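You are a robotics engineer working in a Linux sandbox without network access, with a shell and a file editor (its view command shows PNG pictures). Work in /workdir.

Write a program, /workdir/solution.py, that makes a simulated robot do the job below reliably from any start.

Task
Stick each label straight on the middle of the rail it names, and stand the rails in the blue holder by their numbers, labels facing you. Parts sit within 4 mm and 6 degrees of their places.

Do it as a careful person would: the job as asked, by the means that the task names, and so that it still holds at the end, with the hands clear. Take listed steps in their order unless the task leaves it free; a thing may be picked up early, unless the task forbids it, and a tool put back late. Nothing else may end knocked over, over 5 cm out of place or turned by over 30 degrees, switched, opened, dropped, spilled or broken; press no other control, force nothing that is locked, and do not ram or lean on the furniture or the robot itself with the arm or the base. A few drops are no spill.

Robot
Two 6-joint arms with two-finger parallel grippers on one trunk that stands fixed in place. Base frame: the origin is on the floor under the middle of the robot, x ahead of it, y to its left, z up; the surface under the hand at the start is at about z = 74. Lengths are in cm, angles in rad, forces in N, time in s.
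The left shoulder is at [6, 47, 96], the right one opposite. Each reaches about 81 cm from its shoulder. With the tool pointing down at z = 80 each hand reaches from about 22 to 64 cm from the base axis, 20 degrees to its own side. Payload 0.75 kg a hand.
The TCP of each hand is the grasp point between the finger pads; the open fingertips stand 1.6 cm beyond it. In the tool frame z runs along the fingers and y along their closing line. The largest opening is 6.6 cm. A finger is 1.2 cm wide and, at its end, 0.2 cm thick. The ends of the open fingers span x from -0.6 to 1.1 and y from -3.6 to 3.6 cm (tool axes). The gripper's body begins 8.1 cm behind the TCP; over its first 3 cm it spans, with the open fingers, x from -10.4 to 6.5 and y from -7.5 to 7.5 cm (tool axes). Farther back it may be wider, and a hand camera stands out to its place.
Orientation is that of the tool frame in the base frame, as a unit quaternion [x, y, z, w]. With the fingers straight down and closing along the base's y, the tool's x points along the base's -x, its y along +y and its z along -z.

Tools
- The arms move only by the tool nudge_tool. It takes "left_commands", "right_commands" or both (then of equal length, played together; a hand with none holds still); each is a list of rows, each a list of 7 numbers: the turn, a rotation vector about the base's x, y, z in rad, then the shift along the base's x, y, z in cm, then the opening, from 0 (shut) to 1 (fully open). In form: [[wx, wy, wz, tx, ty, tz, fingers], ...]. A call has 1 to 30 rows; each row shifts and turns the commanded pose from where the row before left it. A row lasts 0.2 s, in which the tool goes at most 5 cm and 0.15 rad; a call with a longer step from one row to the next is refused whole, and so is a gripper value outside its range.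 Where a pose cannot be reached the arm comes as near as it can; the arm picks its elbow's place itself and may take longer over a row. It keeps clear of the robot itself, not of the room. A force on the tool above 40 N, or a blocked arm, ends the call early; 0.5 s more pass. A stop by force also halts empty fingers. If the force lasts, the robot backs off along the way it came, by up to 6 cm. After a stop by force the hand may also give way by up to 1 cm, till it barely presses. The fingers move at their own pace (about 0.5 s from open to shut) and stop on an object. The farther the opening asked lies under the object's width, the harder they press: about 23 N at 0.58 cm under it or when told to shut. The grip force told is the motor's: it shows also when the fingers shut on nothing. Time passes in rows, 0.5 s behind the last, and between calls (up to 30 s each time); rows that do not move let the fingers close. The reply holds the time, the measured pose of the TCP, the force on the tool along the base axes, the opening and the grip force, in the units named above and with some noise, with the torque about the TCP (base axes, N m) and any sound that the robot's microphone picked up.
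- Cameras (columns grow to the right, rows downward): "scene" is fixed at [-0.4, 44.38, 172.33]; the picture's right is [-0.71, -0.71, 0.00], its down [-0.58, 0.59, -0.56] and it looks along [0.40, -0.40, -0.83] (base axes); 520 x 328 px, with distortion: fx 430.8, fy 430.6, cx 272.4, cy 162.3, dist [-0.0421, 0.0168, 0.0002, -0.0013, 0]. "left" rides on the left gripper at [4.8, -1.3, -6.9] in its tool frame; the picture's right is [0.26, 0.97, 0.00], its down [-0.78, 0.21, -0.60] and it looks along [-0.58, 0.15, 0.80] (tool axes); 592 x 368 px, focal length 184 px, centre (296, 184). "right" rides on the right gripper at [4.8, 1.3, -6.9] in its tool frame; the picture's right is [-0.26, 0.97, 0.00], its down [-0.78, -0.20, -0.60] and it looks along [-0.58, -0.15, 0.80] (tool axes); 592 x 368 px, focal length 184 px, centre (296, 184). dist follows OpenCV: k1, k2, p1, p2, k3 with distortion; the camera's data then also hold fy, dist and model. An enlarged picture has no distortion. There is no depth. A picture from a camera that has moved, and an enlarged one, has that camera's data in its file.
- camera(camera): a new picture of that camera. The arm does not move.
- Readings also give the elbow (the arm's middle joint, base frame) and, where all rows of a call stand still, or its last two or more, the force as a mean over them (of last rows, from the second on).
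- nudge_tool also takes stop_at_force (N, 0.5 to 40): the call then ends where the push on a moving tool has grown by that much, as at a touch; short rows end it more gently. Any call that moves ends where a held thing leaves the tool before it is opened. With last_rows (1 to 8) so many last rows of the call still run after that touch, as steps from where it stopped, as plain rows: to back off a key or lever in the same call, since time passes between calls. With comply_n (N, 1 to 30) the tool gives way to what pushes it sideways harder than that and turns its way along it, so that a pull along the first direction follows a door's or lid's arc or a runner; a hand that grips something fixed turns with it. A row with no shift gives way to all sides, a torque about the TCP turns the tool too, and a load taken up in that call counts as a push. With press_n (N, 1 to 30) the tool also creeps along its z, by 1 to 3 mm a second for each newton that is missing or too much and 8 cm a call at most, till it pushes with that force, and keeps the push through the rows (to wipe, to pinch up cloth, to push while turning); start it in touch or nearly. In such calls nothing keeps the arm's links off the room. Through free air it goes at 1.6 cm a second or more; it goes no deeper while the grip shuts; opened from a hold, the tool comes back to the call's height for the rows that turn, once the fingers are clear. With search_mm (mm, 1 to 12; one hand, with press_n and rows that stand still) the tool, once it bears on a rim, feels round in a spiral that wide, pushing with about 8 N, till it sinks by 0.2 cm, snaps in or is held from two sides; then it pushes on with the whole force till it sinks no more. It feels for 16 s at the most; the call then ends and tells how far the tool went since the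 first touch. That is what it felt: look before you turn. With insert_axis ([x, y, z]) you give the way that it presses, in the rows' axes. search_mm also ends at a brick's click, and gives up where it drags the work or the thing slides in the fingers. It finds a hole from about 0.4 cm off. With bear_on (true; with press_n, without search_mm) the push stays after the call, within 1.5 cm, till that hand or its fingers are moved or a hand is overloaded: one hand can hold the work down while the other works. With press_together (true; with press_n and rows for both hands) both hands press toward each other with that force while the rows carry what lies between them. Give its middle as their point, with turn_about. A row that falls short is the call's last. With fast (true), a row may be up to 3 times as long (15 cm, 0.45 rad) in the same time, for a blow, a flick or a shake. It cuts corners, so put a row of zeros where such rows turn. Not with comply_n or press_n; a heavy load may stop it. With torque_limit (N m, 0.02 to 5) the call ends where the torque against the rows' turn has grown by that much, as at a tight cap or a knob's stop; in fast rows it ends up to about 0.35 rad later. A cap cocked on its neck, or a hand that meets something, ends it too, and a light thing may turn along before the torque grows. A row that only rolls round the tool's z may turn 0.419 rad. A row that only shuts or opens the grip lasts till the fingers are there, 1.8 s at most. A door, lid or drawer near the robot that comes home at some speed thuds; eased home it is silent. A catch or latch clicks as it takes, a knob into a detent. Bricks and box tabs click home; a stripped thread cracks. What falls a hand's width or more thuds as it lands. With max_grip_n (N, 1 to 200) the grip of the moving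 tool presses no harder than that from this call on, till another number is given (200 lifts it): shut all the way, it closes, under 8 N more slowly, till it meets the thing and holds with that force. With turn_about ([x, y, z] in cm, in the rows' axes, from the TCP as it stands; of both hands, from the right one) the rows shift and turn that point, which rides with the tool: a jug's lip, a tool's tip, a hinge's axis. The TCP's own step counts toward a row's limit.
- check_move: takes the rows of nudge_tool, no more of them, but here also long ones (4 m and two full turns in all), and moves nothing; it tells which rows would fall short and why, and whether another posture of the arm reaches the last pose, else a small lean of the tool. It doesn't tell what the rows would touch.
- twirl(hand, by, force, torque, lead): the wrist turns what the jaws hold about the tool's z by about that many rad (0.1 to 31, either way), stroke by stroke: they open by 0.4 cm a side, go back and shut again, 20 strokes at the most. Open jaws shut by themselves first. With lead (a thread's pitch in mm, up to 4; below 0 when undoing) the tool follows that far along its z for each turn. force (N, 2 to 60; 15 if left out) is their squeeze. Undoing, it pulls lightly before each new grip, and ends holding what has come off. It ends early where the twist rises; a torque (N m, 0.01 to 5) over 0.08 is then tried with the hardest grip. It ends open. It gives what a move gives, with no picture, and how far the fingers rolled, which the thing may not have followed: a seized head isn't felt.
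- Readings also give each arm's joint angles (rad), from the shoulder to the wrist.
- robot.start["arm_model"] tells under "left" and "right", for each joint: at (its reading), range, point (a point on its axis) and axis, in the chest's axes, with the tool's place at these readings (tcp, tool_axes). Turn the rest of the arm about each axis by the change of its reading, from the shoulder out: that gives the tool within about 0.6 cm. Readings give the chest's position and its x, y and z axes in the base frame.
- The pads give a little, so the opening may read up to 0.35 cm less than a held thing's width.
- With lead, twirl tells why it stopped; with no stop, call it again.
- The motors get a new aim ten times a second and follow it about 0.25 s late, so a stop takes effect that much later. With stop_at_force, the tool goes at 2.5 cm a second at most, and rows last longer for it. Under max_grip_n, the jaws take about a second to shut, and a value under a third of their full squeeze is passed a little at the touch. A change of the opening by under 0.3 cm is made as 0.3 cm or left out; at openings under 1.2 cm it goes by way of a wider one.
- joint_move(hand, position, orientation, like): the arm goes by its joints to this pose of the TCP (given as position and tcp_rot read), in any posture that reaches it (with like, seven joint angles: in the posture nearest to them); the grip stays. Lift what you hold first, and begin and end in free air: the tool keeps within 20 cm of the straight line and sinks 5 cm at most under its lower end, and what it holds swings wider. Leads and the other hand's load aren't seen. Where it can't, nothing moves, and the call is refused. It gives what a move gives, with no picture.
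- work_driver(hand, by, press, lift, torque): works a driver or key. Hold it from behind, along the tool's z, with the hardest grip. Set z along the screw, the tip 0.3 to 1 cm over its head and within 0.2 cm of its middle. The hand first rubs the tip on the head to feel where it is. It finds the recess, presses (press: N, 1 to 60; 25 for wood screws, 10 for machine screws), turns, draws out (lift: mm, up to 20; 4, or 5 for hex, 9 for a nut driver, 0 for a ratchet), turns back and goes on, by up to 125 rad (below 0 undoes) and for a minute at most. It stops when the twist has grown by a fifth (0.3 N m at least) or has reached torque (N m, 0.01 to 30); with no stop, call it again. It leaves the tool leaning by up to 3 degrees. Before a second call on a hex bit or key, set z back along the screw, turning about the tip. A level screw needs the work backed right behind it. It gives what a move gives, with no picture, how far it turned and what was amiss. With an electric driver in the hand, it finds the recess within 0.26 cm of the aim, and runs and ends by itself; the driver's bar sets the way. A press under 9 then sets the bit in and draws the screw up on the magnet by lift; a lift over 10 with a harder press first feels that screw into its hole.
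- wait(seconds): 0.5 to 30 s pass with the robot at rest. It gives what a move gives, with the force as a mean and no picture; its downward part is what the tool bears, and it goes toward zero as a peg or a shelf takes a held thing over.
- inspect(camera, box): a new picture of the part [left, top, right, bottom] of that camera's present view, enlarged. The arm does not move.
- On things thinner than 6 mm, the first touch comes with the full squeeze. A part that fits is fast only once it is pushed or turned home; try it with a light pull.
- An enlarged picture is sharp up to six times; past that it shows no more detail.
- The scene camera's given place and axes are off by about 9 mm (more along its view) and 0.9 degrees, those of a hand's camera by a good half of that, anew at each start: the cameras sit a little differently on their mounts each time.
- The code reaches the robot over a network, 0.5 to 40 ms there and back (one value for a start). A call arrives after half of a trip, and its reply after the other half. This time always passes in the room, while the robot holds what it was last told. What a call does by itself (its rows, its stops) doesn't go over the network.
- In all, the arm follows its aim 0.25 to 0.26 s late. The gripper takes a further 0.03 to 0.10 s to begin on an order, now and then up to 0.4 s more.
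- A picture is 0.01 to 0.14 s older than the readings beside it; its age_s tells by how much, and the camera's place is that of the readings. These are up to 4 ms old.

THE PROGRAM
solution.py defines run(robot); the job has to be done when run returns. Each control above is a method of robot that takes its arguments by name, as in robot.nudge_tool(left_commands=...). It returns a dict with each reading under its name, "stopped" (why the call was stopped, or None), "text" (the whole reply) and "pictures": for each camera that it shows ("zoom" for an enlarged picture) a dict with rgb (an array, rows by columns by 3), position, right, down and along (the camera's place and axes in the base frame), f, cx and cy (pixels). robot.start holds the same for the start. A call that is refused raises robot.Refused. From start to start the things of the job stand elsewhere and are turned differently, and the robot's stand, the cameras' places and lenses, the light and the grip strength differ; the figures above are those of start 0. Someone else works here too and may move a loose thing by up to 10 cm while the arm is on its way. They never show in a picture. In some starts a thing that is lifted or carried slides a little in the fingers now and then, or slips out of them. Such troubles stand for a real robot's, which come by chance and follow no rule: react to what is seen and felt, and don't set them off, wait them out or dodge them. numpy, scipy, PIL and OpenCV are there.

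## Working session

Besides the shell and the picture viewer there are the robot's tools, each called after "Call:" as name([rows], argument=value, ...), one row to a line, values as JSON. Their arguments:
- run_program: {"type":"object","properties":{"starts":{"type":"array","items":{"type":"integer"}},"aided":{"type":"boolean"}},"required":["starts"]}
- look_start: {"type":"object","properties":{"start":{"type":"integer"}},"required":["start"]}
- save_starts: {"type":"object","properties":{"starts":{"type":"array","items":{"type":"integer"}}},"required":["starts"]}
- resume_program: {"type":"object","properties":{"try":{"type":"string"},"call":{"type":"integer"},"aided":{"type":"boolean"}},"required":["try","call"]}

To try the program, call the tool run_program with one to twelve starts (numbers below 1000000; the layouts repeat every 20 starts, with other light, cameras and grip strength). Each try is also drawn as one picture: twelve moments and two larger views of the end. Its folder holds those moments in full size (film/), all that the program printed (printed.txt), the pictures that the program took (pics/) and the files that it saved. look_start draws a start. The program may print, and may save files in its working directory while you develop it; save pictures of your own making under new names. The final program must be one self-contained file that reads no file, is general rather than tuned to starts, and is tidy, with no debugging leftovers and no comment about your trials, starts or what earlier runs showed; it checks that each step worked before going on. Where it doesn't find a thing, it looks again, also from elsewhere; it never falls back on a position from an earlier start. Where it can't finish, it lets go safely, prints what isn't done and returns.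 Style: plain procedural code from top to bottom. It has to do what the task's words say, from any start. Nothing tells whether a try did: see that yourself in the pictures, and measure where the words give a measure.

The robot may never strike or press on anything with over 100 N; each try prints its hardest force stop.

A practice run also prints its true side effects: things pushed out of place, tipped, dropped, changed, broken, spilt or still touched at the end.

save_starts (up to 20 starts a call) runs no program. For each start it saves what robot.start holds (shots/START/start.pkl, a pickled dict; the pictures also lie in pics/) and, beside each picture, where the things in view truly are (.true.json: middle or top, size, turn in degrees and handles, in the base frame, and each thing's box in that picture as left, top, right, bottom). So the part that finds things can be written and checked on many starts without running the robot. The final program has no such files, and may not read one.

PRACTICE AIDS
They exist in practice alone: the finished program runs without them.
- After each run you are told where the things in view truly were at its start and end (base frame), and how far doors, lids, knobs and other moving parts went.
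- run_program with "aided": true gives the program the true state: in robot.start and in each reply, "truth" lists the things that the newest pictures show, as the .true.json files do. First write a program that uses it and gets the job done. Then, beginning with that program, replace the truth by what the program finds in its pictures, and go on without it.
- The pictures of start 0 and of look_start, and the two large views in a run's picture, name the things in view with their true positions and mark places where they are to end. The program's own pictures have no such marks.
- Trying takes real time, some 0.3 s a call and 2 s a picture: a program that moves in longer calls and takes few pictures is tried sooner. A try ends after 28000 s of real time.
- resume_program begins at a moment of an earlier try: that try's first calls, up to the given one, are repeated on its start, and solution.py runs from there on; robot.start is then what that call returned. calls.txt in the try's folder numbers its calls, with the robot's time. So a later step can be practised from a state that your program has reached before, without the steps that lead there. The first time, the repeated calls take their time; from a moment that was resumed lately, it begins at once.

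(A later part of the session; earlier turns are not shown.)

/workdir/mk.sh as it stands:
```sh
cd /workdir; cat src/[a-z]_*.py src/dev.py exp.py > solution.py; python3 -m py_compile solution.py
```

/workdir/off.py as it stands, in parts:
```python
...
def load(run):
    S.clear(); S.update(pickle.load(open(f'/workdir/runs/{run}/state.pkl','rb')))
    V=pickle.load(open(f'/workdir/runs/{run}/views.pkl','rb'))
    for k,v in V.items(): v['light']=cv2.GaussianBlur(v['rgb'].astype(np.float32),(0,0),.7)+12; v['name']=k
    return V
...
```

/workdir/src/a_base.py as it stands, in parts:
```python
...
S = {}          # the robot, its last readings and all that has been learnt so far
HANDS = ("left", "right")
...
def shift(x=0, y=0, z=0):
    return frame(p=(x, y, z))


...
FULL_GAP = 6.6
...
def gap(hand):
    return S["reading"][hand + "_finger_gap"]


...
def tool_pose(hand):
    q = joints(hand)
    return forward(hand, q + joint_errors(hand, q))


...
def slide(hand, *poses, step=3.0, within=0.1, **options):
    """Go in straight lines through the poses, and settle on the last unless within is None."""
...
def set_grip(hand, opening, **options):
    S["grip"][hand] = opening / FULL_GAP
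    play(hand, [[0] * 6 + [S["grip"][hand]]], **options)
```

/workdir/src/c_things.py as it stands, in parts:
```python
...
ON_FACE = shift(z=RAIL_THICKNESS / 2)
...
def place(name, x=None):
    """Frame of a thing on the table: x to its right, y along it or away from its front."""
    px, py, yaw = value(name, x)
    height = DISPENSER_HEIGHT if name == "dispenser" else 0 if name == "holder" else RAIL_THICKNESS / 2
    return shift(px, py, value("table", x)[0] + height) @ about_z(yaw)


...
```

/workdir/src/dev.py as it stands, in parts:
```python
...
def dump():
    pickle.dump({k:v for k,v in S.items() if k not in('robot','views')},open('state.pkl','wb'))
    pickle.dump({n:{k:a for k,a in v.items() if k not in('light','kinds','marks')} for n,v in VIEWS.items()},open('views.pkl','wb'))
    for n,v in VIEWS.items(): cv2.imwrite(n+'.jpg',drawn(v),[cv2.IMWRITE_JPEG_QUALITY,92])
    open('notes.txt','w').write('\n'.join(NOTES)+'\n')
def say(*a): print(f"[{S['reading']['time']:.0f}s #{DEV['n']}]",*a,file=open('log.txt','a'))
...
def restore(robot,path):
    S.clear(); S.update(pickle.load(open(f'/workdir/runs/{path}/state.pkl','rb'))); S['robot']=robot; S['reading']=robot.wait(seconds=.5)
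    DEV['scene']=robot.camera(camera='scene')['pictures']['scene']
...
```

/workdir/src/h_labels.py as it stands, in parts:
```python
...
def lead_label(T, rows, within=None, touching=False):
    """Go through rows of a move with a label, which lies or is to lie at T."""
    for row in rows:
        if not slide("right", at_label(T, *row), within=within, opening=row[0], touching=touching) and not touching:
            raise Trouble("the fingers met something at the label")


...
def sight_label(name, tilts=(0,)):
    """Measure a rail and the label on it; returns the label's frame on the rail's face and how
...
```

View /workdir/v/m1.png

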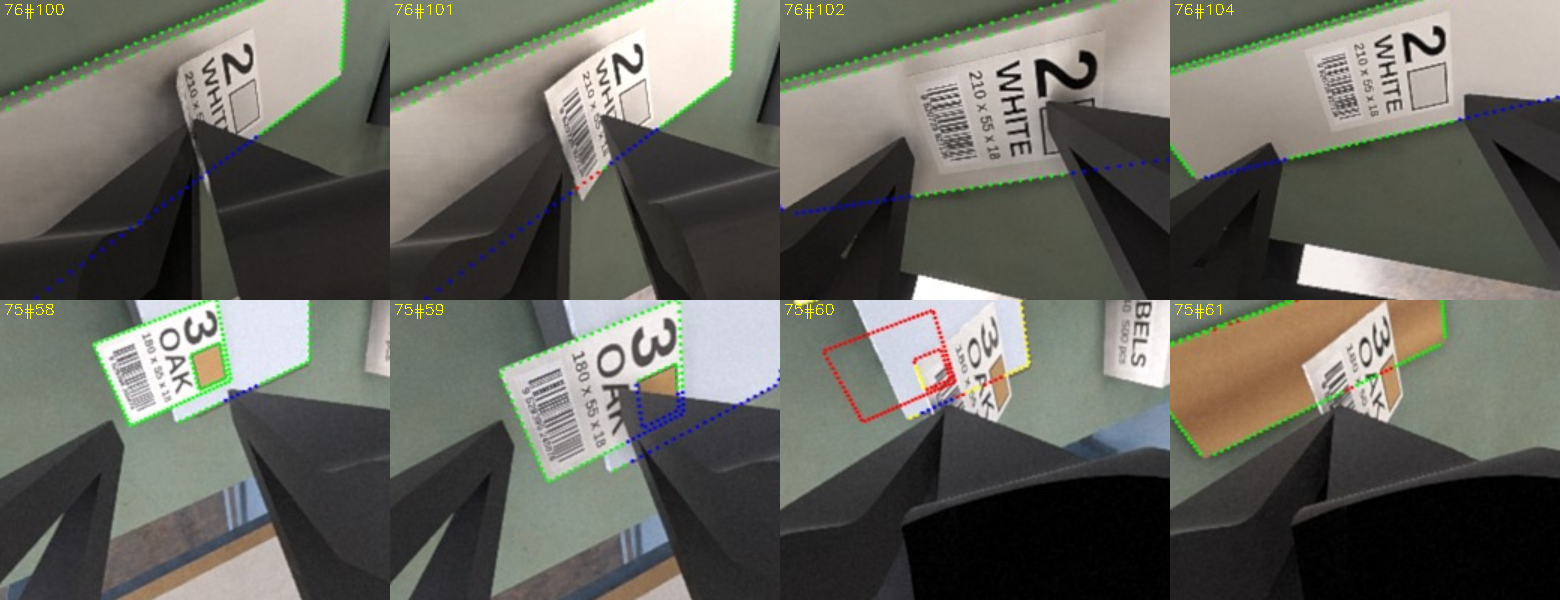

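```bash
cd /workdir; cat >> src/dev.py <<'E'
def restore_at(robot,path,k,table,labelled):
    restore(robot,path); v=pickle.load(open(f'/workdir/runs/{path}/views.pkl','rb'))[f'{k:03d}']; S['x'][:len(v['x'])]=v['x']
    for n in table: S['where'][n]='table'
    S['on rail']={n:ON_FACE for n in labelled}; S['lost']=set(); S['working']='right'
    for h in HANDS: S['grip'][h]=gap(h)/FULL_GAP; S['lead'][h]=np.zeros(6)
E
cat > exp.py <<'E'
def run(robot):
    restore_at(robot,'044_start76',104,['white','walnut'],['grey','oak','white']); name='white'
    def status(tag):
        say(tag,S['reading']['right_ft_force'],gap('right')); sight_label(name)
    status('start')
    # both tips on the label, drag along
    for depth in (0.05,-0.3):
        T=place(name)@ON_FACE@shift(y=1)
        lead_label(T,[(2.4,90,-1.2,z) for z in (1.5,0.9,0.5)]); lead_label(T,[(2.4,90,-1.2,z) for z in (0.25,depth)],touching=True); status('down')
        lead_label(T,[(2.4,90,y,depth) for y in (-1.4,-1.6,-1.8)],touching=True); status('dragged')
        slide('right',shift(z=1.5)@tool_pose('right'),within=None)
    # one on the rail and one on the label, shut by 0.4 twice
    for depth in (-0.1,-0.3):
        T=place(name)@ON_FACE@shift(y=1)
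        lead_label(T,[(4.8,90,-5,z) for z in (1.5,0.9,0.5)]); lead_label(T,[(4.8,90,-5,z) for z in (0.25,0,depth)],touching=True); status('down')
        for o in (4.4,4.0): set_grip('right',o); status('shut')
        slide('right',shift(z=1.5)@tool_pose('right'),within=None)
    status('end'); dump()
E
bash mk.sh
```

```text
(no output)
```

Call:
resume_program(try="044_start76", call=587, aided=true)

```text
start 76: the program ran to its end; ended at 694 s after 62 calls; force stops 0; side effects: none; picture: runs/045_start76/film.png
truly, at the start (base frame, cm): walnut rail middle [58.4, 13.7, 74.9], turned -86.0 degrees; walnut rail label middle [34.3, -45.8, 81.6], turned -82.0 degrees; white rail middle [37.7, 34.9, 74.9], turned -89.0 degrees; white rail label middle [32.6, -34.0, 81.6], turned -82.0 degrees; oak rail middle [33.9, 13.0, 74.9], turned -98.0 degrees; oak rail label middle [35.2, -51.8, 81.6], turned -82.0 degrees; grey rail middle [34.7, -19.8, 74.9], turned -96.0 degrees; grey rail label middle [33.5, -39.9, 81.6], turned -82.0 degrees; part label dispenser middle [38.0, -42.3, 77.7], turned -82.0 degrees
truly, at the end (base frame, cm): walnut rail middle [58.4, 13.7, 74.9], turned -86.0 degrees; walnut rail label middle [34.2, -45.9, 81.5], turned -81.0 degrees; white rail middle [32.1, -6.9, 74.9], turned -148.0 degrees; white rail label middle [32.7, -7.6, 75.8], turned -150.0 degrees; oak rail middle [46.9, -11.7, 83.8], turned 90.0 degrees; oak rail label middle [46.0, -11.8, 83.8], turned -90.0 degrees; grey rail middle [47.0, -18.9, 82.3], turned -90.0 degrees; grey rail label middle [46.1, -18.8, 82.1], turned -90.0 degrees; part label dispenser middle [37.9, -42.3, 77.7], turned -81.0 degrees; labelling leaflet middle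 [67.3, -20.5, 87.3], turned -73.0 degrees
```

```bash
cd /workdir; d=$(ls -d runs/* | tail -1); cut -d']' -f2- $d/log.txt | sed "s/'rail true-est', \[[^]]*\]//" | paste - - - | cut -c1-200
```

```text
 start [3.7, 6.2, -2.7] 6.6	 match white [-0.12  0.98] [-1.7  0. ] 0.95	 tip [ 0.17 -3.33  4.08] (, [32.1, -7.9], 'label', [-0.1, 0.99, 0.9])
 down [-4.1, -6.6, 4.2] 2.4	 match white [-0.11  0.99] [-1.5  0. ] 0.92	 tip [ 0.11 -0.11  0.13] (, [32.1, -7.9], 'label', [-0.15, 0.91, 0.9])
 dragged [-2.9, -6.2, 2.4] 2.4	 match white [-0.11  0.99] [-1.7  0. ] 0.91	 tip [ 0.11 -0.12  0.06] (, [32.1, -7.8], 'label', [-0.15, 0.91, 0.9])
 down [0.0, 0.0, 7.8] 2.4	 match white [-0.1   0.99] [-1.7  0. ] 0.92	 tip [-0.15 -0.21  0.1 ] (, [32.2, -7.6], 'label', [-0.15, 0.91, 0.9])
 dragged [-2.9, -8.5, 10.5] 2.38	 match white [-0.12  0.99] [-1.7  0. ] 0.92	 tip [-0.18 -0.18  0.12] (, [32.2, -7.6], 'label', [-0.15, 0.91, 0.9])
 down [-0.9, 0.0, 5.7] 4.8	 match white [-0.12  1.01] [-1.8  0. ] 0.94	 tip [-0.14 -4.    0.06] (, [32.2, -7.6], 'label', [-0.15, 0.91, 0.9])
 shut [1.1, 0.6, 5.2] 4.4	 match white [-0.13  1.  ] [-1.6  0. ] 0.94	 tip [-0.14 -3.65  0.06] (, [32.1, -7.4], 'label', [-0.24, 0.96, 0.9])
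 shut [-0.5, -2.3, 7.4] 4.03	 match white [-0.12  1.  ] [-1.8  0. ] 0.94	 tip [-0.15 -3.33  0.06] (, [32.1, -7.3], 'label', [-0.15, 0.91, 0.9])
 down [-3.7, -4.9, 14.7] 4.84	 match white [-0.12  1.02] [-1.4  0. ] 0.94	 tip [ 0.09 -3.98  0.06] (, [32.2, -7.2], 'label', [-0.15, 0.91, 0.9])
 shut [-1.6, -5.4, 13.0] 4.47	 match white [-0.12  1.02] [-1.6  0. ] 0.94	 tip [ 0.11 -3.64  0.08] (, [32.1, -7.0], 'label', [-0.19, 1.05, 0.9])
 shut [-2.8, -5.4, 11.7] 3.98	 match white [-0.12  1.01] [-1.7  0. ] 0.93	 tip [ 0.09 -3.13  0.08] (, [32.1, -6.9], 'label', [-0.15, 0.91, 0.9])
 end [1.6, 0.8, -4.6] 3.96	 match white [-0.11  1.01] [-1.4  0. ] 0.94	 tip [ 0.31 -3.1   1.07] (, [32.1, -6.9], 'label', [-0.15, 0.91, 0.9])
```

```bash
cd /workdir && ls && ls src && wc -l src/*.py && cat mk.sh && cat exp_job.py && cat src/a_base.py
```

```text
__pycache__
an1.py
an10.py
an11.py
an12.py
an13.py
an14.py
an15.py
an16.py
an17.py
an18.py
an19.py
an2.py
an20.py
an21.py
an22.py
an23.py
an24.py
an25.py
an26.py
an27.py
an28.py
an29.py
an3.py
an4.py
an5.py
an6.py
an7.py
an8.py
an9.py
cal17.pkl
callat.sh
crop.py
ed.py
exp.py
exp_job.py
fing.pkl
fitfk.py
last.sh
lg.sh
lg2.sh
lib0.py
mk.sh
obs.pkl
off.py
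pics
pl1.py
runs
shots
sm.py
sm2.py
sm3.py
sm4.py
sm5.py
solution.py
src
src_old
src_old2
src_old3
start0
tools_montage.py
v
vis0.py
a_base.py
b_see.py
c_things.py
d_room.py
dev.py
e_survey.py
f_plan.py
g_rails.py
h_labels.py
i_job.py
  322 src/a_base.py
  189 src/b_see.py
  278 src/c_things.py
  137 src/d_room.py
   66 src/dev.py
  200 src/e_survey.py
  181 src/f_plan.py
  123 src/g_rails.py
  141 src/h_labels.py
   97 src/i_job.py
 1734 total
cd /workdir; cat src/[a-z]_*.py src/dev.py exp.py > solution.py; python3 -m py_compile solution.py
job=run
def run(robot):
    try: job(robot)
    finally: dump()
"""Label the four rails and stand them in the blue holder.

Lengths are in cm and poses are 4 x 4 matrices in the base frame.  The arms' readings are off by
some degrees, so one Kalman filter learns each arm's joint offsets and camera mount together with
the places of the things, from the edges that the hand cameras see.
"""
import re
from itertools import islice, permutations, product

import cv2
import numpy as np

S = {}          # the robot, its last readings and all that has been learnt so far
HANDS = ("left", "right")


class Trouble(Exception):
    """A step did not work."""


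# ---------------------------------------------------------------- geometry

inv = np.linalg.inv
norm = np.linalg.norm
rad = np.radians


def unit(v):
    return np.array(v, float) / norm(v)


def wrap(angle):
    return (angle + np.pi) % (2 * np.pi) - np.pi


def turn(vector):
    return cv2.Rodrigues(np.array(vector, float))[0]


def turn_vector(R):
    v = np.array([R[2, 1] - R[1, 2], R[0, 2] - R[2, 0], R[1, 0] - R[0, 1]]) / 2
    sine, cosine = norm(v), (np.trace(R) - 1) / 2
    if cosine < -0.99:
        return cv2.Rodrigues(R)[0].ravel()
    return v * (np.arctan2(sine, cosine) / sine if sine > 1e-9 else 1)


def frame(R=np.eye(3), p=(0, 0, 0)):
    T = np.eye(4)
    T[:3, :3], T[:3, 3] = R, p
    return T


def shift(x=0, y=0, z=0):
    return frame(p=(x, y, z))


def about_x(a):
    c, s = np.cos(a), np.sin(a)
    return np.array([[1, 0, 0, 0], [0, c, -s, 0], [0, s, c, 0], [0, 0, 0, 1.0]])


def about_y(a):
    c, s = np.cos(a), np.sin(a)
    return np.array([[c, 0, s, 0], [0, 1, 0, 0], [-s, 0, c, 0], [0, 0, 0, 1.0]])


def about_z(a):
    c, s = np.cos(a), np.sin(a)
    return np.array([[c, -s, 0, 0], [s, c, 0, 0], [0, 0, 1, 0], [0, 0, 0, 1.0]])


def apply(T, points):
    return np.asarray(points, float) @ T[:3, :3].T + T[:3, 3]


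def small_move(d):
    return frame(turn(d[3:]), d[:3])


def difference(A, B):
    """The shift and turn, in the axes of A, that lead from A to B."""
    D = inv(A) @ B
    return np.r_[D[:3, 3], turn_vector(D[:3, :3])]


def between(A, B, share):
    return A @ small_move(difference(A, B) * share)


def pointing(heading, pitch, roll=0):
    """Fingers along a heading, pitched below the level; at roll 0 the camera is underneath."""
    return about_z(heading) @ about_y(np.pi / 2 + pitch) @ about_z(roll)


def yaw_of(v):
    return np.arctan2(v[1], v[0])


# ---------------------------------------------------------------- the arms

SHOULDER = {"left": np.array([6.0, 47.0, 96.0]), "right": np.array([6.0, -47.0, 96.0])}
UPPER_ARM, ELBOW_BEND, FOREARM, HAND = 30.585, 0.19595, 30.0, 19.97
JOINT_RANGE = np.array([[-3.05, -1.81, 0.04, -3.05, -1.83, -3.05], [3.05, 1.22, 3.1, 3.05, 2.19, 3.05]])
FRICTION_LAG = np.array([0.0025, 0.012, 0.0065, 0.004, 0.005, 0.003])
FULL_GAP = 6.6
TIP = np.array([0.36, 0.0, 1.5])       # middle of the shut fingertips in the tool frame


def forward(hand, q):
    a, b = q[1] + ELBOW_BEND, q[1] + q[2]
    wrist = shift(UPPER_ARM * np.sin(a) + FOREARM * np.sin(b), 0, UPPER_ARM * np.cos(a) + FOREARM * np.cos(b))
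    return (shift(*SHOULDER[hand]) @ about_z(q[0]) @ wrist @ about_y(b) @ about_z(q[3])
            @ about_y(q[4]) @ about_z(q[5]) @ shift(z=HAND))


def inverse(hand, T):
    """Joint angles with the elbow up and the wrist bent down; None where the arm is too short."""
    wrist = T[:3, 3] - HAND * T[:3, 2] - SHOULDER[hand]
    d = norm(wrist)
    if not 2 < d < UPPER_ARM + FOREARM - 0.01:
        return None
    waist, lean = yaw_of(wrist), np.arccos(wrist[2] / d)
    a = lean - np.arccos((UPPER_ARM ** 2 + d * d - FOREARM ** 2) / (2 * UPPER_ARM * d))
    b = lean + np.arccos((FOREARM ** 2 + d * d - UPPER_ARM ** 2) / (2 * FOREARM * d))
    M = (about_z(waist) @ about_y(b)).T[:3, :3] @ T[:3, :3]
    return np.array([waist, a - ELBOW_BEND, b - a + ELBOW_BEND, np.arctan2(M[1, 2], M[0, 2]),
                     np.arccos(np.clip(M[2, 2], -1, 1)), np.arctan2(M[2, 1], -M[2, 0])])


def joints(hand):
    q = np.array(S["reading"][hand + "_joint angles"])[[0, 1, 3, 4, 5, 6]]
    return q * [-1, 1, 1, -1, 1, -1] if hand == "left" else q


def gap(hand):
    return S["reading"][hand + "_finger_gap"]


def joint_errors(hand, q, x=None):
    """True minus read joint angles: fixed offsets, and a sag that grows with the reach."""
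    e = value(hand, x)
    a, b = np.sin(q[1] + ELBOW_BEND), np.sin(q[1] + q[2])
    return e[:6] + [0, e[6] * (a + b - 1.2), e[7] * (b - 0.9), 0, 0, 0]


def tool_pose(hand):
    q = joints(hand)
    return forward(hand, q + joint_errors(hand, q))


def joints_for(hand, T):
    """What the joints have to read for the tool to be truly at T; None if out of reach."""
    q = inverse(hand, T)
    if q is None:
        return None
    q = q - joint_errors(hand, q)
    return q if (q > JOINT_RANGE[0]).all() and (q < JOINT_RANGE[1]).all() else None


# ---------------------------------------------------------------- the filter

def add_unknown(name, mean, spread):
    """Enter an unknown in the filter, or forget what was known of it."""
    if name not in S["index"]:
        n = len(S["x"])
        S["index"][name] = slice(n, n + len(mean))
        S["x"], S["P"] = np.pad(S["x"], (0, len(mean))), np.pad(S["P"], (0, len(mean)))
    i = S["index"][name]
    S["x"][i] = mean
    S["P"][i, :] = S["P"][:, i] = 0
    S["P"][i, i] = np.diag(np.square(spread))


def value(name, x=None):
    return (S["x"] if x is None else x)[S["index"][name]]


def sensitivity(pose_of, names, x):
    """The pose that the state x stands for, and how it changes with the named unknowns."""
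    T, H = pose_of(x), np.zeros((6, len(x)))
    for name in names:
        for k in range(S["index"][name].start, S["index"][name].stop):
            nudged = x.copy()
            nudged[k] += 1e-4
            H[:, k] = difference(T, pose_of(nudged)) / 1e-4
    return T, H


def learn(pose_of, names, seen, noise):
    """An iterated Kalman update from a seen pose; one too far from the expected is left out."""
    x = S["x"]
    for _ in range(3):
        expected, H = sensitivity(pose_of, names, x)
        residual = difference(expected, seen) + H @ (x - S["x"])
        weight = inv(H @ S["P"] @ H.T + noise)
        gain = S["P"] @ H.T @ weight
        x = S["x"] + gain @ residual
    if not residual @ weight @ residual < 45:
        return False
    P = S["P"] - gain @ H @ S["P"]
    S["x"], S["P"] = x, (P + P.T) / 2
    return True


# ---------------------------------------------------------------- moving

def play(hand, rows, **options):
    for k in range(0, len(rows), 30):
        part = [[float(v) for v in row] for row in rows[k:k + 30]]
        S["reading"] = S["robot"].nudge_tool(**{hand + "_commands": part}, **options)
        if S["reading"]["stopped"]:
            return False
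    return True


def rows_through(hand, path):
    poses = [forward(hand, q) for q in path]
    return np.array([np.r_[turn_vector(B[:3, :3] @ A[:3, :3].T), B[:3, 3] - A[:3, 3], S["grip"][hand]]
                     for A, B in zip(poses, poses[1:])])


def shortfall(hand, poses):
    """By how much the robot would fall short of the poses in order to keep clear of itself."""
    path = [joints_for(hand, T) for T in poses]
    if any(q is None for q in path):
        return np.inf
    rows = rows_through(hand, [*np.linspace(joints(hand), path[0], 9), *path[1:]])
    text = S["robot"].check_move(**{hand + "_commands": rows.tolist()})["text"]
    return max((float(cm) for row, cm in re.findall(r"row (\d+): [^;]*; short by ([\d.]+)", text) if int(row) >= 8),
               default=0)


def rows_along(hand, path, step=4.5):
    """Rows that follow a path of joint angles."""
    rows = []
    for q0, q1 in zip(path, path[1:]):
        for n in range(1, 200):
            part = rows_through(hand, np.linspace(q0, q1, n + 1))
            if (norm(part[:, :3], axis=1).max() < 0.14 and norm(part[:, 3:6], axis=1).max() < step
                    and np.abs(q1 - q0).max() / n < 0.2):
                break
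        rows += list(part)
    return rows


def with_opening(hand, rows, opening):
    """The same move, with the fingers going to a new opening on the way."""
    change = opening / FULL_GAP - S["grip"][hand]
    stages = max(1, int(abs(change) * FULL_GAP / 0.4))
    parts = -(-stages // len(rows))
    rows = np.repeat(np.array(rows) / parts, parts, axis=0)
    rows[:, 6] = S["grip"][hand] + change * np.ceil(np.arange(1, len(rows) + 1) * stages / len(rows)) / stages
    rows[:, 6], S["grip"][hand] = np.clip(rows[:, 6], 0, 1), opening / FULL_GAP
    return rows


def follow(hand, path, step=4.5, opening=None, touching=False):
    """Lead the joints along a path; each one's command runs ahead by what friction holds back.
    What they fall short beyond that is made up for in the next move, unless the tool is touching."""
    start, lag, before = joints(hand), S["lag"][hand], S["lead"][hand]
    commands, last = [start + before], start
    for q in path:
        moves = np.abs(q - last) > 0.0016
        lead = 0.85 * lag * np.sign(q - last) * moves
        last = np.where(moves, q, last)
        commands.append(last + lead)
    rows = rows_along(hand, commands, step)
    done = play(hand, rows if opening is None else with_opening(hand, rows, opening))
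    short = commands[-1] - joints(hand)
    S["lead"][hand] = np.zeros(6) if not done else short if touching else np.clip(short, -lag, lag)
    return done


def settle(hand, q, within=0.1, tries=8):
    """Each move ends a little off by chance: try again till the tool is near enough."""
    for k in range(tries):
        d = difference(forward(hand, joints(hand)), forward(hand, q))
        if norm(d[:3]) < within * (1 + k / tries) and norm(d[3:]) < 0.01 + within / 15:
            break
        if k > 1 and norm(d[:3]) > within + 1:
            raise Trouble(f"the {hand} arm is held back")
        follow(hand, [q])


def line(hand, poses, step=3.0):
    """Joint path on which the tool goes straight from pose to pose; None if it can't."""
    path = []
    for A, B in zip(poses, poses[1:]):
        d = difference(A, B)
        n = int(max(norm(d[:3]) / step, norm(d[3:]) / 0.12)) + 1
        path += [joints_for(hand, between(A, B, k / n)) for k in range(1, n + 1)]
    if any(q is None for q in path) or (len(path) > 1 and np.abs(np.diff(path, axis=0)).max() > 1):
        return None
    return path


def slide(hand, *poses, step=3.0, within=0.1, **options):
    """Go in straight lines through the poses, and settle on the last unless within is None."""
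    path = line(hand, [tool_pose(hand), *poses], step)
    if path is None:
        raise Trouble(f"the {hand} arm can't reach")
    done = follow(hand, path, **options)
    if done and within:
        settle(hand, path[-1], within)
    return done


def creep(hand, goal, step=0.35):
    """Go straight to a pose in small steps, which the arm keeps to best; False if the tool is held back."""
    start = tool_pose(hand)
    count = int(norm(difference(start, goal)[:3]) / step) + 1
    for k in range(1, count + 1):
        T = between(start, goal, k / count)
        if not slide(hand, T, within=None) or norm(difference(tool_pose(hand), T)[:3]) > 0.8:
            return False
    return True


def set_grip(hand, opening, **options):
    S["grip"][hand] = opening / FULL_GAP
    play(hand, [[0] * 6 + [S["grip"][hand]]], **options)
```

```bash
cd /workdir && cat src/h_labels.py src/i_job.py
```

```text
# ---------------------------------------------------------------- handling the labels

TOLERANCE = (0.4, 0.4, rad(6))      # of a label's place: across, along and in its turn
SLIDING_TILT = rad(7)               # a label that lies flatter than this has begun to stick
HOVERING_TILT = rad(11)
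TILT_PER_CM = rad(20)               # how its tilt follows the height of the fingertips


def lead_label(T, rows, within=None, touching=False):
    """Go through rows of a move with a label, which lies or is to lie at T."""
    for row in rows:
        if not slide("right", at_label(T, *row), within=within, opening=row[0], touching=touching) and not touching:
            raise Trouble("the fingers met something at the label")


def label_frame(off):
    """The frame of a label whose upper end is off its goal by x, y and a turn."""
    return shift(off[0], off[1] + 3) @ about_z(off[2]) @ shift(y=-3)


def errors(T):
    return np.array([T[0, 3], T[1, 3], yaw_of(T[:2, 0])])


def pick_label(name):
    """Get a fingertip under the label's free end, pinch it and peel it off the dispenser."""
    take_turn("right")
    pitch, planned, slot = plan_pick(name), place("dispenser"), S["on liner"][name]
    if pitch is None:
        raise Trouble(f"can't get at the {name} label")
    way_in, peeling = picking(pitch)
    say("pick", name, pitch)  # DEV
    set_grip("right", way_in[0][0])
    travel("right", at_label(planned @ slot, *way_in[0]))
    check_place("right", "dispenser", planned)
    lead_label(place("dispenser") @ slot, way_in[1:2], 0.12)
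    check_place("right", "dispenser", place("dispenser"))
    T = place("dispenser") @ slot
    lead_label(T, in_steps(way_in[1:]))
    set_grip("right", 0)
    slide("right", *[at_label(T, *row) for row in peeling], within=None)
    view = look("right")
    depth_truth(name)  # DEV
    sight(view, "dispenser")
    off = match_print(view, name, place("dispenser") @ slot)
    if off is not None:
        S["on liner"][name] = slot @ label_frame(off)
        raise Trouble(f"the {name} label stayed on the dispenser")
    del S["on liner"][name]
    S["label in hand"] = name


def sight_label(name, tilts=(0,)):
    """Measure a rail and the label on it; returns the label's frame on the rail's face and how
    steeply it rises behind its upper end, or None twice."""
    view = look("right")
    bare = dict(view, hidden=view["hidden"].copy())
    cover(bare, bare["hidden"], apply(inv(camera_pose(view)) @ place(name) @ ON_FACE, corners((2.3, 3.5, 0))))
    off = match_print(view, name, place(name) @ ON_FACE, tilts) if sight(bare, name) else None
    view["marks"] = bare.get("marks", [])  # DEV
    say("tip", apply(inv(place(name) @ ON_FACE) @ tool_pose("right"), TIP - (0, gap("right") / 2, 0)).round(2), rail_error(name))  # DEV
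    return (None, None) if off is None else (label_frame(off), off[3])


def lay_label(name):
    """Lower the held label step by step.  While only its far edge touches it still slides, and is steered
    to the rail's middle; if it takes hold off the middle, it is peeled up again.  Returns the frame that
    the moves refer to."""
    aim, z = shift(y=0.5), 3.3
    for attempt in range(30):
        lead_label(place(name) @ ON_FACE @ aim, [laying(z)])
        seen, tilt = sight_label(name, (0.05, 0.25, 0.45, 0.65))
        tool = inv(place(name) @ ON_FACE) @ tool_pose("right")
        z = apply(tool, TIP)[2]
        if seen is None:
            z -= 0.3
        else:
            x, y, yaw = errors(inv(seen) @ tool @ inv(at_label(np.eye(4), *laying(z))))
            aim, worst = shift(x, y) @ about_z(yaw), norm(errors(seen) / TOLERANCE)
            if tilt > SLIDING_TILT:
                ready = tilt < HOVERING_TILT + rad(2) and worst < 0.3 + attempt / 80
                z -= min((tilt - (rad(3) if ready else HOVERING_TILT)) / TILT_PER_CM, 0.5)
            elif worst < 0.65 + attempt / 100:
                break
            else:
                say("peel")  # DEV
                lead_label(place(name) @ ON_FACE @ seen @ aim, in_steps([laying(z), PEELING_UP]))
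                z = 3.0
        if z < LAID[0][3] + 0.1:
            break
    T = place(name) @ ON_FACE @ aim
    lead_label(T, in_steps([laying(z), *LAID]))
    sight_label(name, (0, 0.1)); say("aim", errors(aim).round(2))  # DEV
    return T


def stick_label(name):
    """Lay the held label on its rail, pin it with the front finger and draw the other one off its glue."""
    planned = place(name)
    take_turn("right")
    travel("right", at_label(planned @ ON_FACE, *OVER_RAIL[0]))
    check_place("right", name, planned)
    lead_label(place(name) @ ON_FACE, OVER_RAIL[1:2], 0.15)
    check_place("right", name, place(name))
    lead_label(place(name) @ ON_FACE, OVER_RAIL[2:])
    T = lay_label(name)
    set_grip("right", LETTING_GO[0][0])
    S["label in hand"], S["on rail"][name] = None, ON_FACE
    sight_label(name, (0, 0.1))  # DEV
    lead_label(T, in_steps(LETTING_GO))
    sight_label(name, (0, 0.1))
    lead_label(T, PULLING_OFF[:-1], touching=True)
    lead_label(T, PULLING_OFF[-1:])


def dab(T, opening):
    """Press with both fingertips till the push is felt."""
    lead_label(T, [(opening, 90, -opening / 2, z) for z in (1.0, 0.6)])
    free = S["reading"]["right_ft_force"][2]
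    for z in (0.3, 0.05, -0.15, -0.35):
        lead_label(T, [(opening, 90, -opening / 2, z)], touching=True)
        if S["reading"]["stopped"] or (z < 0.1 and S["reading"]["right_ft_force"][2] > free + 6):
            break
    say("dab", z, free, S["reading"]["right_ft_force"][2])  # DEV
    slide("right", shift(z=1.2) @ tool_pose("right"), within=None)


def press_label(name):
    """Dab the label down all over, and measure where it sits."""
    sight_label(name)
    T = place(name) @ ON_FACE
    for opening, x in ((1.6, -1.1), (1.6, 1.1), (4.4, 1.1), (4.4, -1.1)):
        dab(T @ shift(x), opening)
    lead_label(T, [(FULL_GAP, 90, -FULL_GAP / 2, 4)])
    seen, _ = sight_label(name)
    if seen is not None:
        S["on rail"][name] = ON_FACE @ seen
        say("LABEL", name, errors(seen).round(2))  # DEV
    label_truth(name)  # DEV


# ---------------------------------------------------------------- the job

def advance(name):
    """Take the next step with a rail: carry it to a place that suits, label it, or stand it."""
    if name not in S["where"] or name in S["lost"]:
        search(name, ["right", "left"])
        return S["lost"].discard(name)
    grasps = end_grasps(name)

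    def can_stand(T):
        return plan_standing(name, T, grasps)

    def labels(T):
        return can_label(name, T)

    def suits_both(T):
        return labels(T) and can_stand(T)

    needs = [(can_stand, None)] if name in S["on rail"] else [(suits_both, 800), (labels, None)]
    for suits, tries in needs:
        T = next((T for T in directions(name, place(name)) if suits(T)), None)
        if T is None:
            if plan := plan_carry(name, suits, tries):
                say("carry", name, plan[0], plan[3][:2, 3].round(0))  # DEV
                return carry(name, *plan)
        elif name in S["on rail"]:
            return stand(name, *can_stand(T))
        else:
            value(name)[2] = yaw_of(T[:2, 0])
            if S["label in hand"] != name:
                pick_label(name)
            stick_label(name)
            return press_label(name)
    raise Trouble(f"no way to handle the {name} rail where it lies")


def put_back(hand, name):
    """Take a held rail back the way it came and let go of it."""
    check_grip(hand, name)
    nearest = 1 + np.argmin([norm(difference(pose(name), T) * (1, 1, 1, 15, 15, 15)) for T in S["way"][1:]])
    travel(hand, S["way"][nearest] @ inv(in_hand()))
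    slide(hand, *[T @ inv(in_hand()) for T in S["way"][nearest:0:-1]], step=2.0, within=None)
    put_down(hand, name, S["way"][0])


def recover():
    """After a setback: lay down what is held, and get the working hand up and free."""
    hand = S.get("working", "right")
    try:
        for name in held_by(hand):
            put_back(hand, name)
    except Trouble as trouble:
        print("Setback:", trouble)
    if not held_by(hand):
        if not (hand == "right" and S["label in hand"]) and gap(hand) > 1:
            set_grip(hand, min(gap(hand) + 1, FULL_GAP))
        path = line(hand, [tool_pose(hand), shift(z=3) @ tool_pose(hand)])
        if path:
            follow(hand, path)


def work():
    """Do the rails one by one, the short ones first, so that no finger works beside a taller one."""
    setbacks = dict.fromkeys(RAIL_LENGTH, 0)
    for _ in range(80):
        todo = [name for name in RAIL_LENGTH if S["where"].get(name) != "holder" or name in S["lost"]]
        name = S["label in hand"] or min(todo, key=lambda n: setbacks[n] // 3, default=None)
        if name is None or setbacks[name] == 9:
            return
        try:
            advance(name)
        except Trouble as trouble:
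            print("Setback:", trouble)
            say("SETBACK", trouble); mishap(name)  # DEV
            setbacks[name] += 1
            recover()


def run(robot):
    begin(robot)
    try:
        survey()
        study_labels()
        work()
        for hand in HANDS:
            park(hand)
    except (Trouble, robot.Refused) as trouble:
        print("Stopped:", trouble)
    for name in RAIL_LENGTH:
        if name not in S["on rail"]:
            print(f"Not done: the {name} rail has no label.")
        elif (abs(errors(S["on rail"][name])) > TOLERANCE).any():
            print(f"Not done: the label is not true on the middle of the {name} rail.")
        if S["where"].get(name) != "holder" or name in S["lost"]:
            print(f"Not done: the {name} rail is not in the holder.")
```

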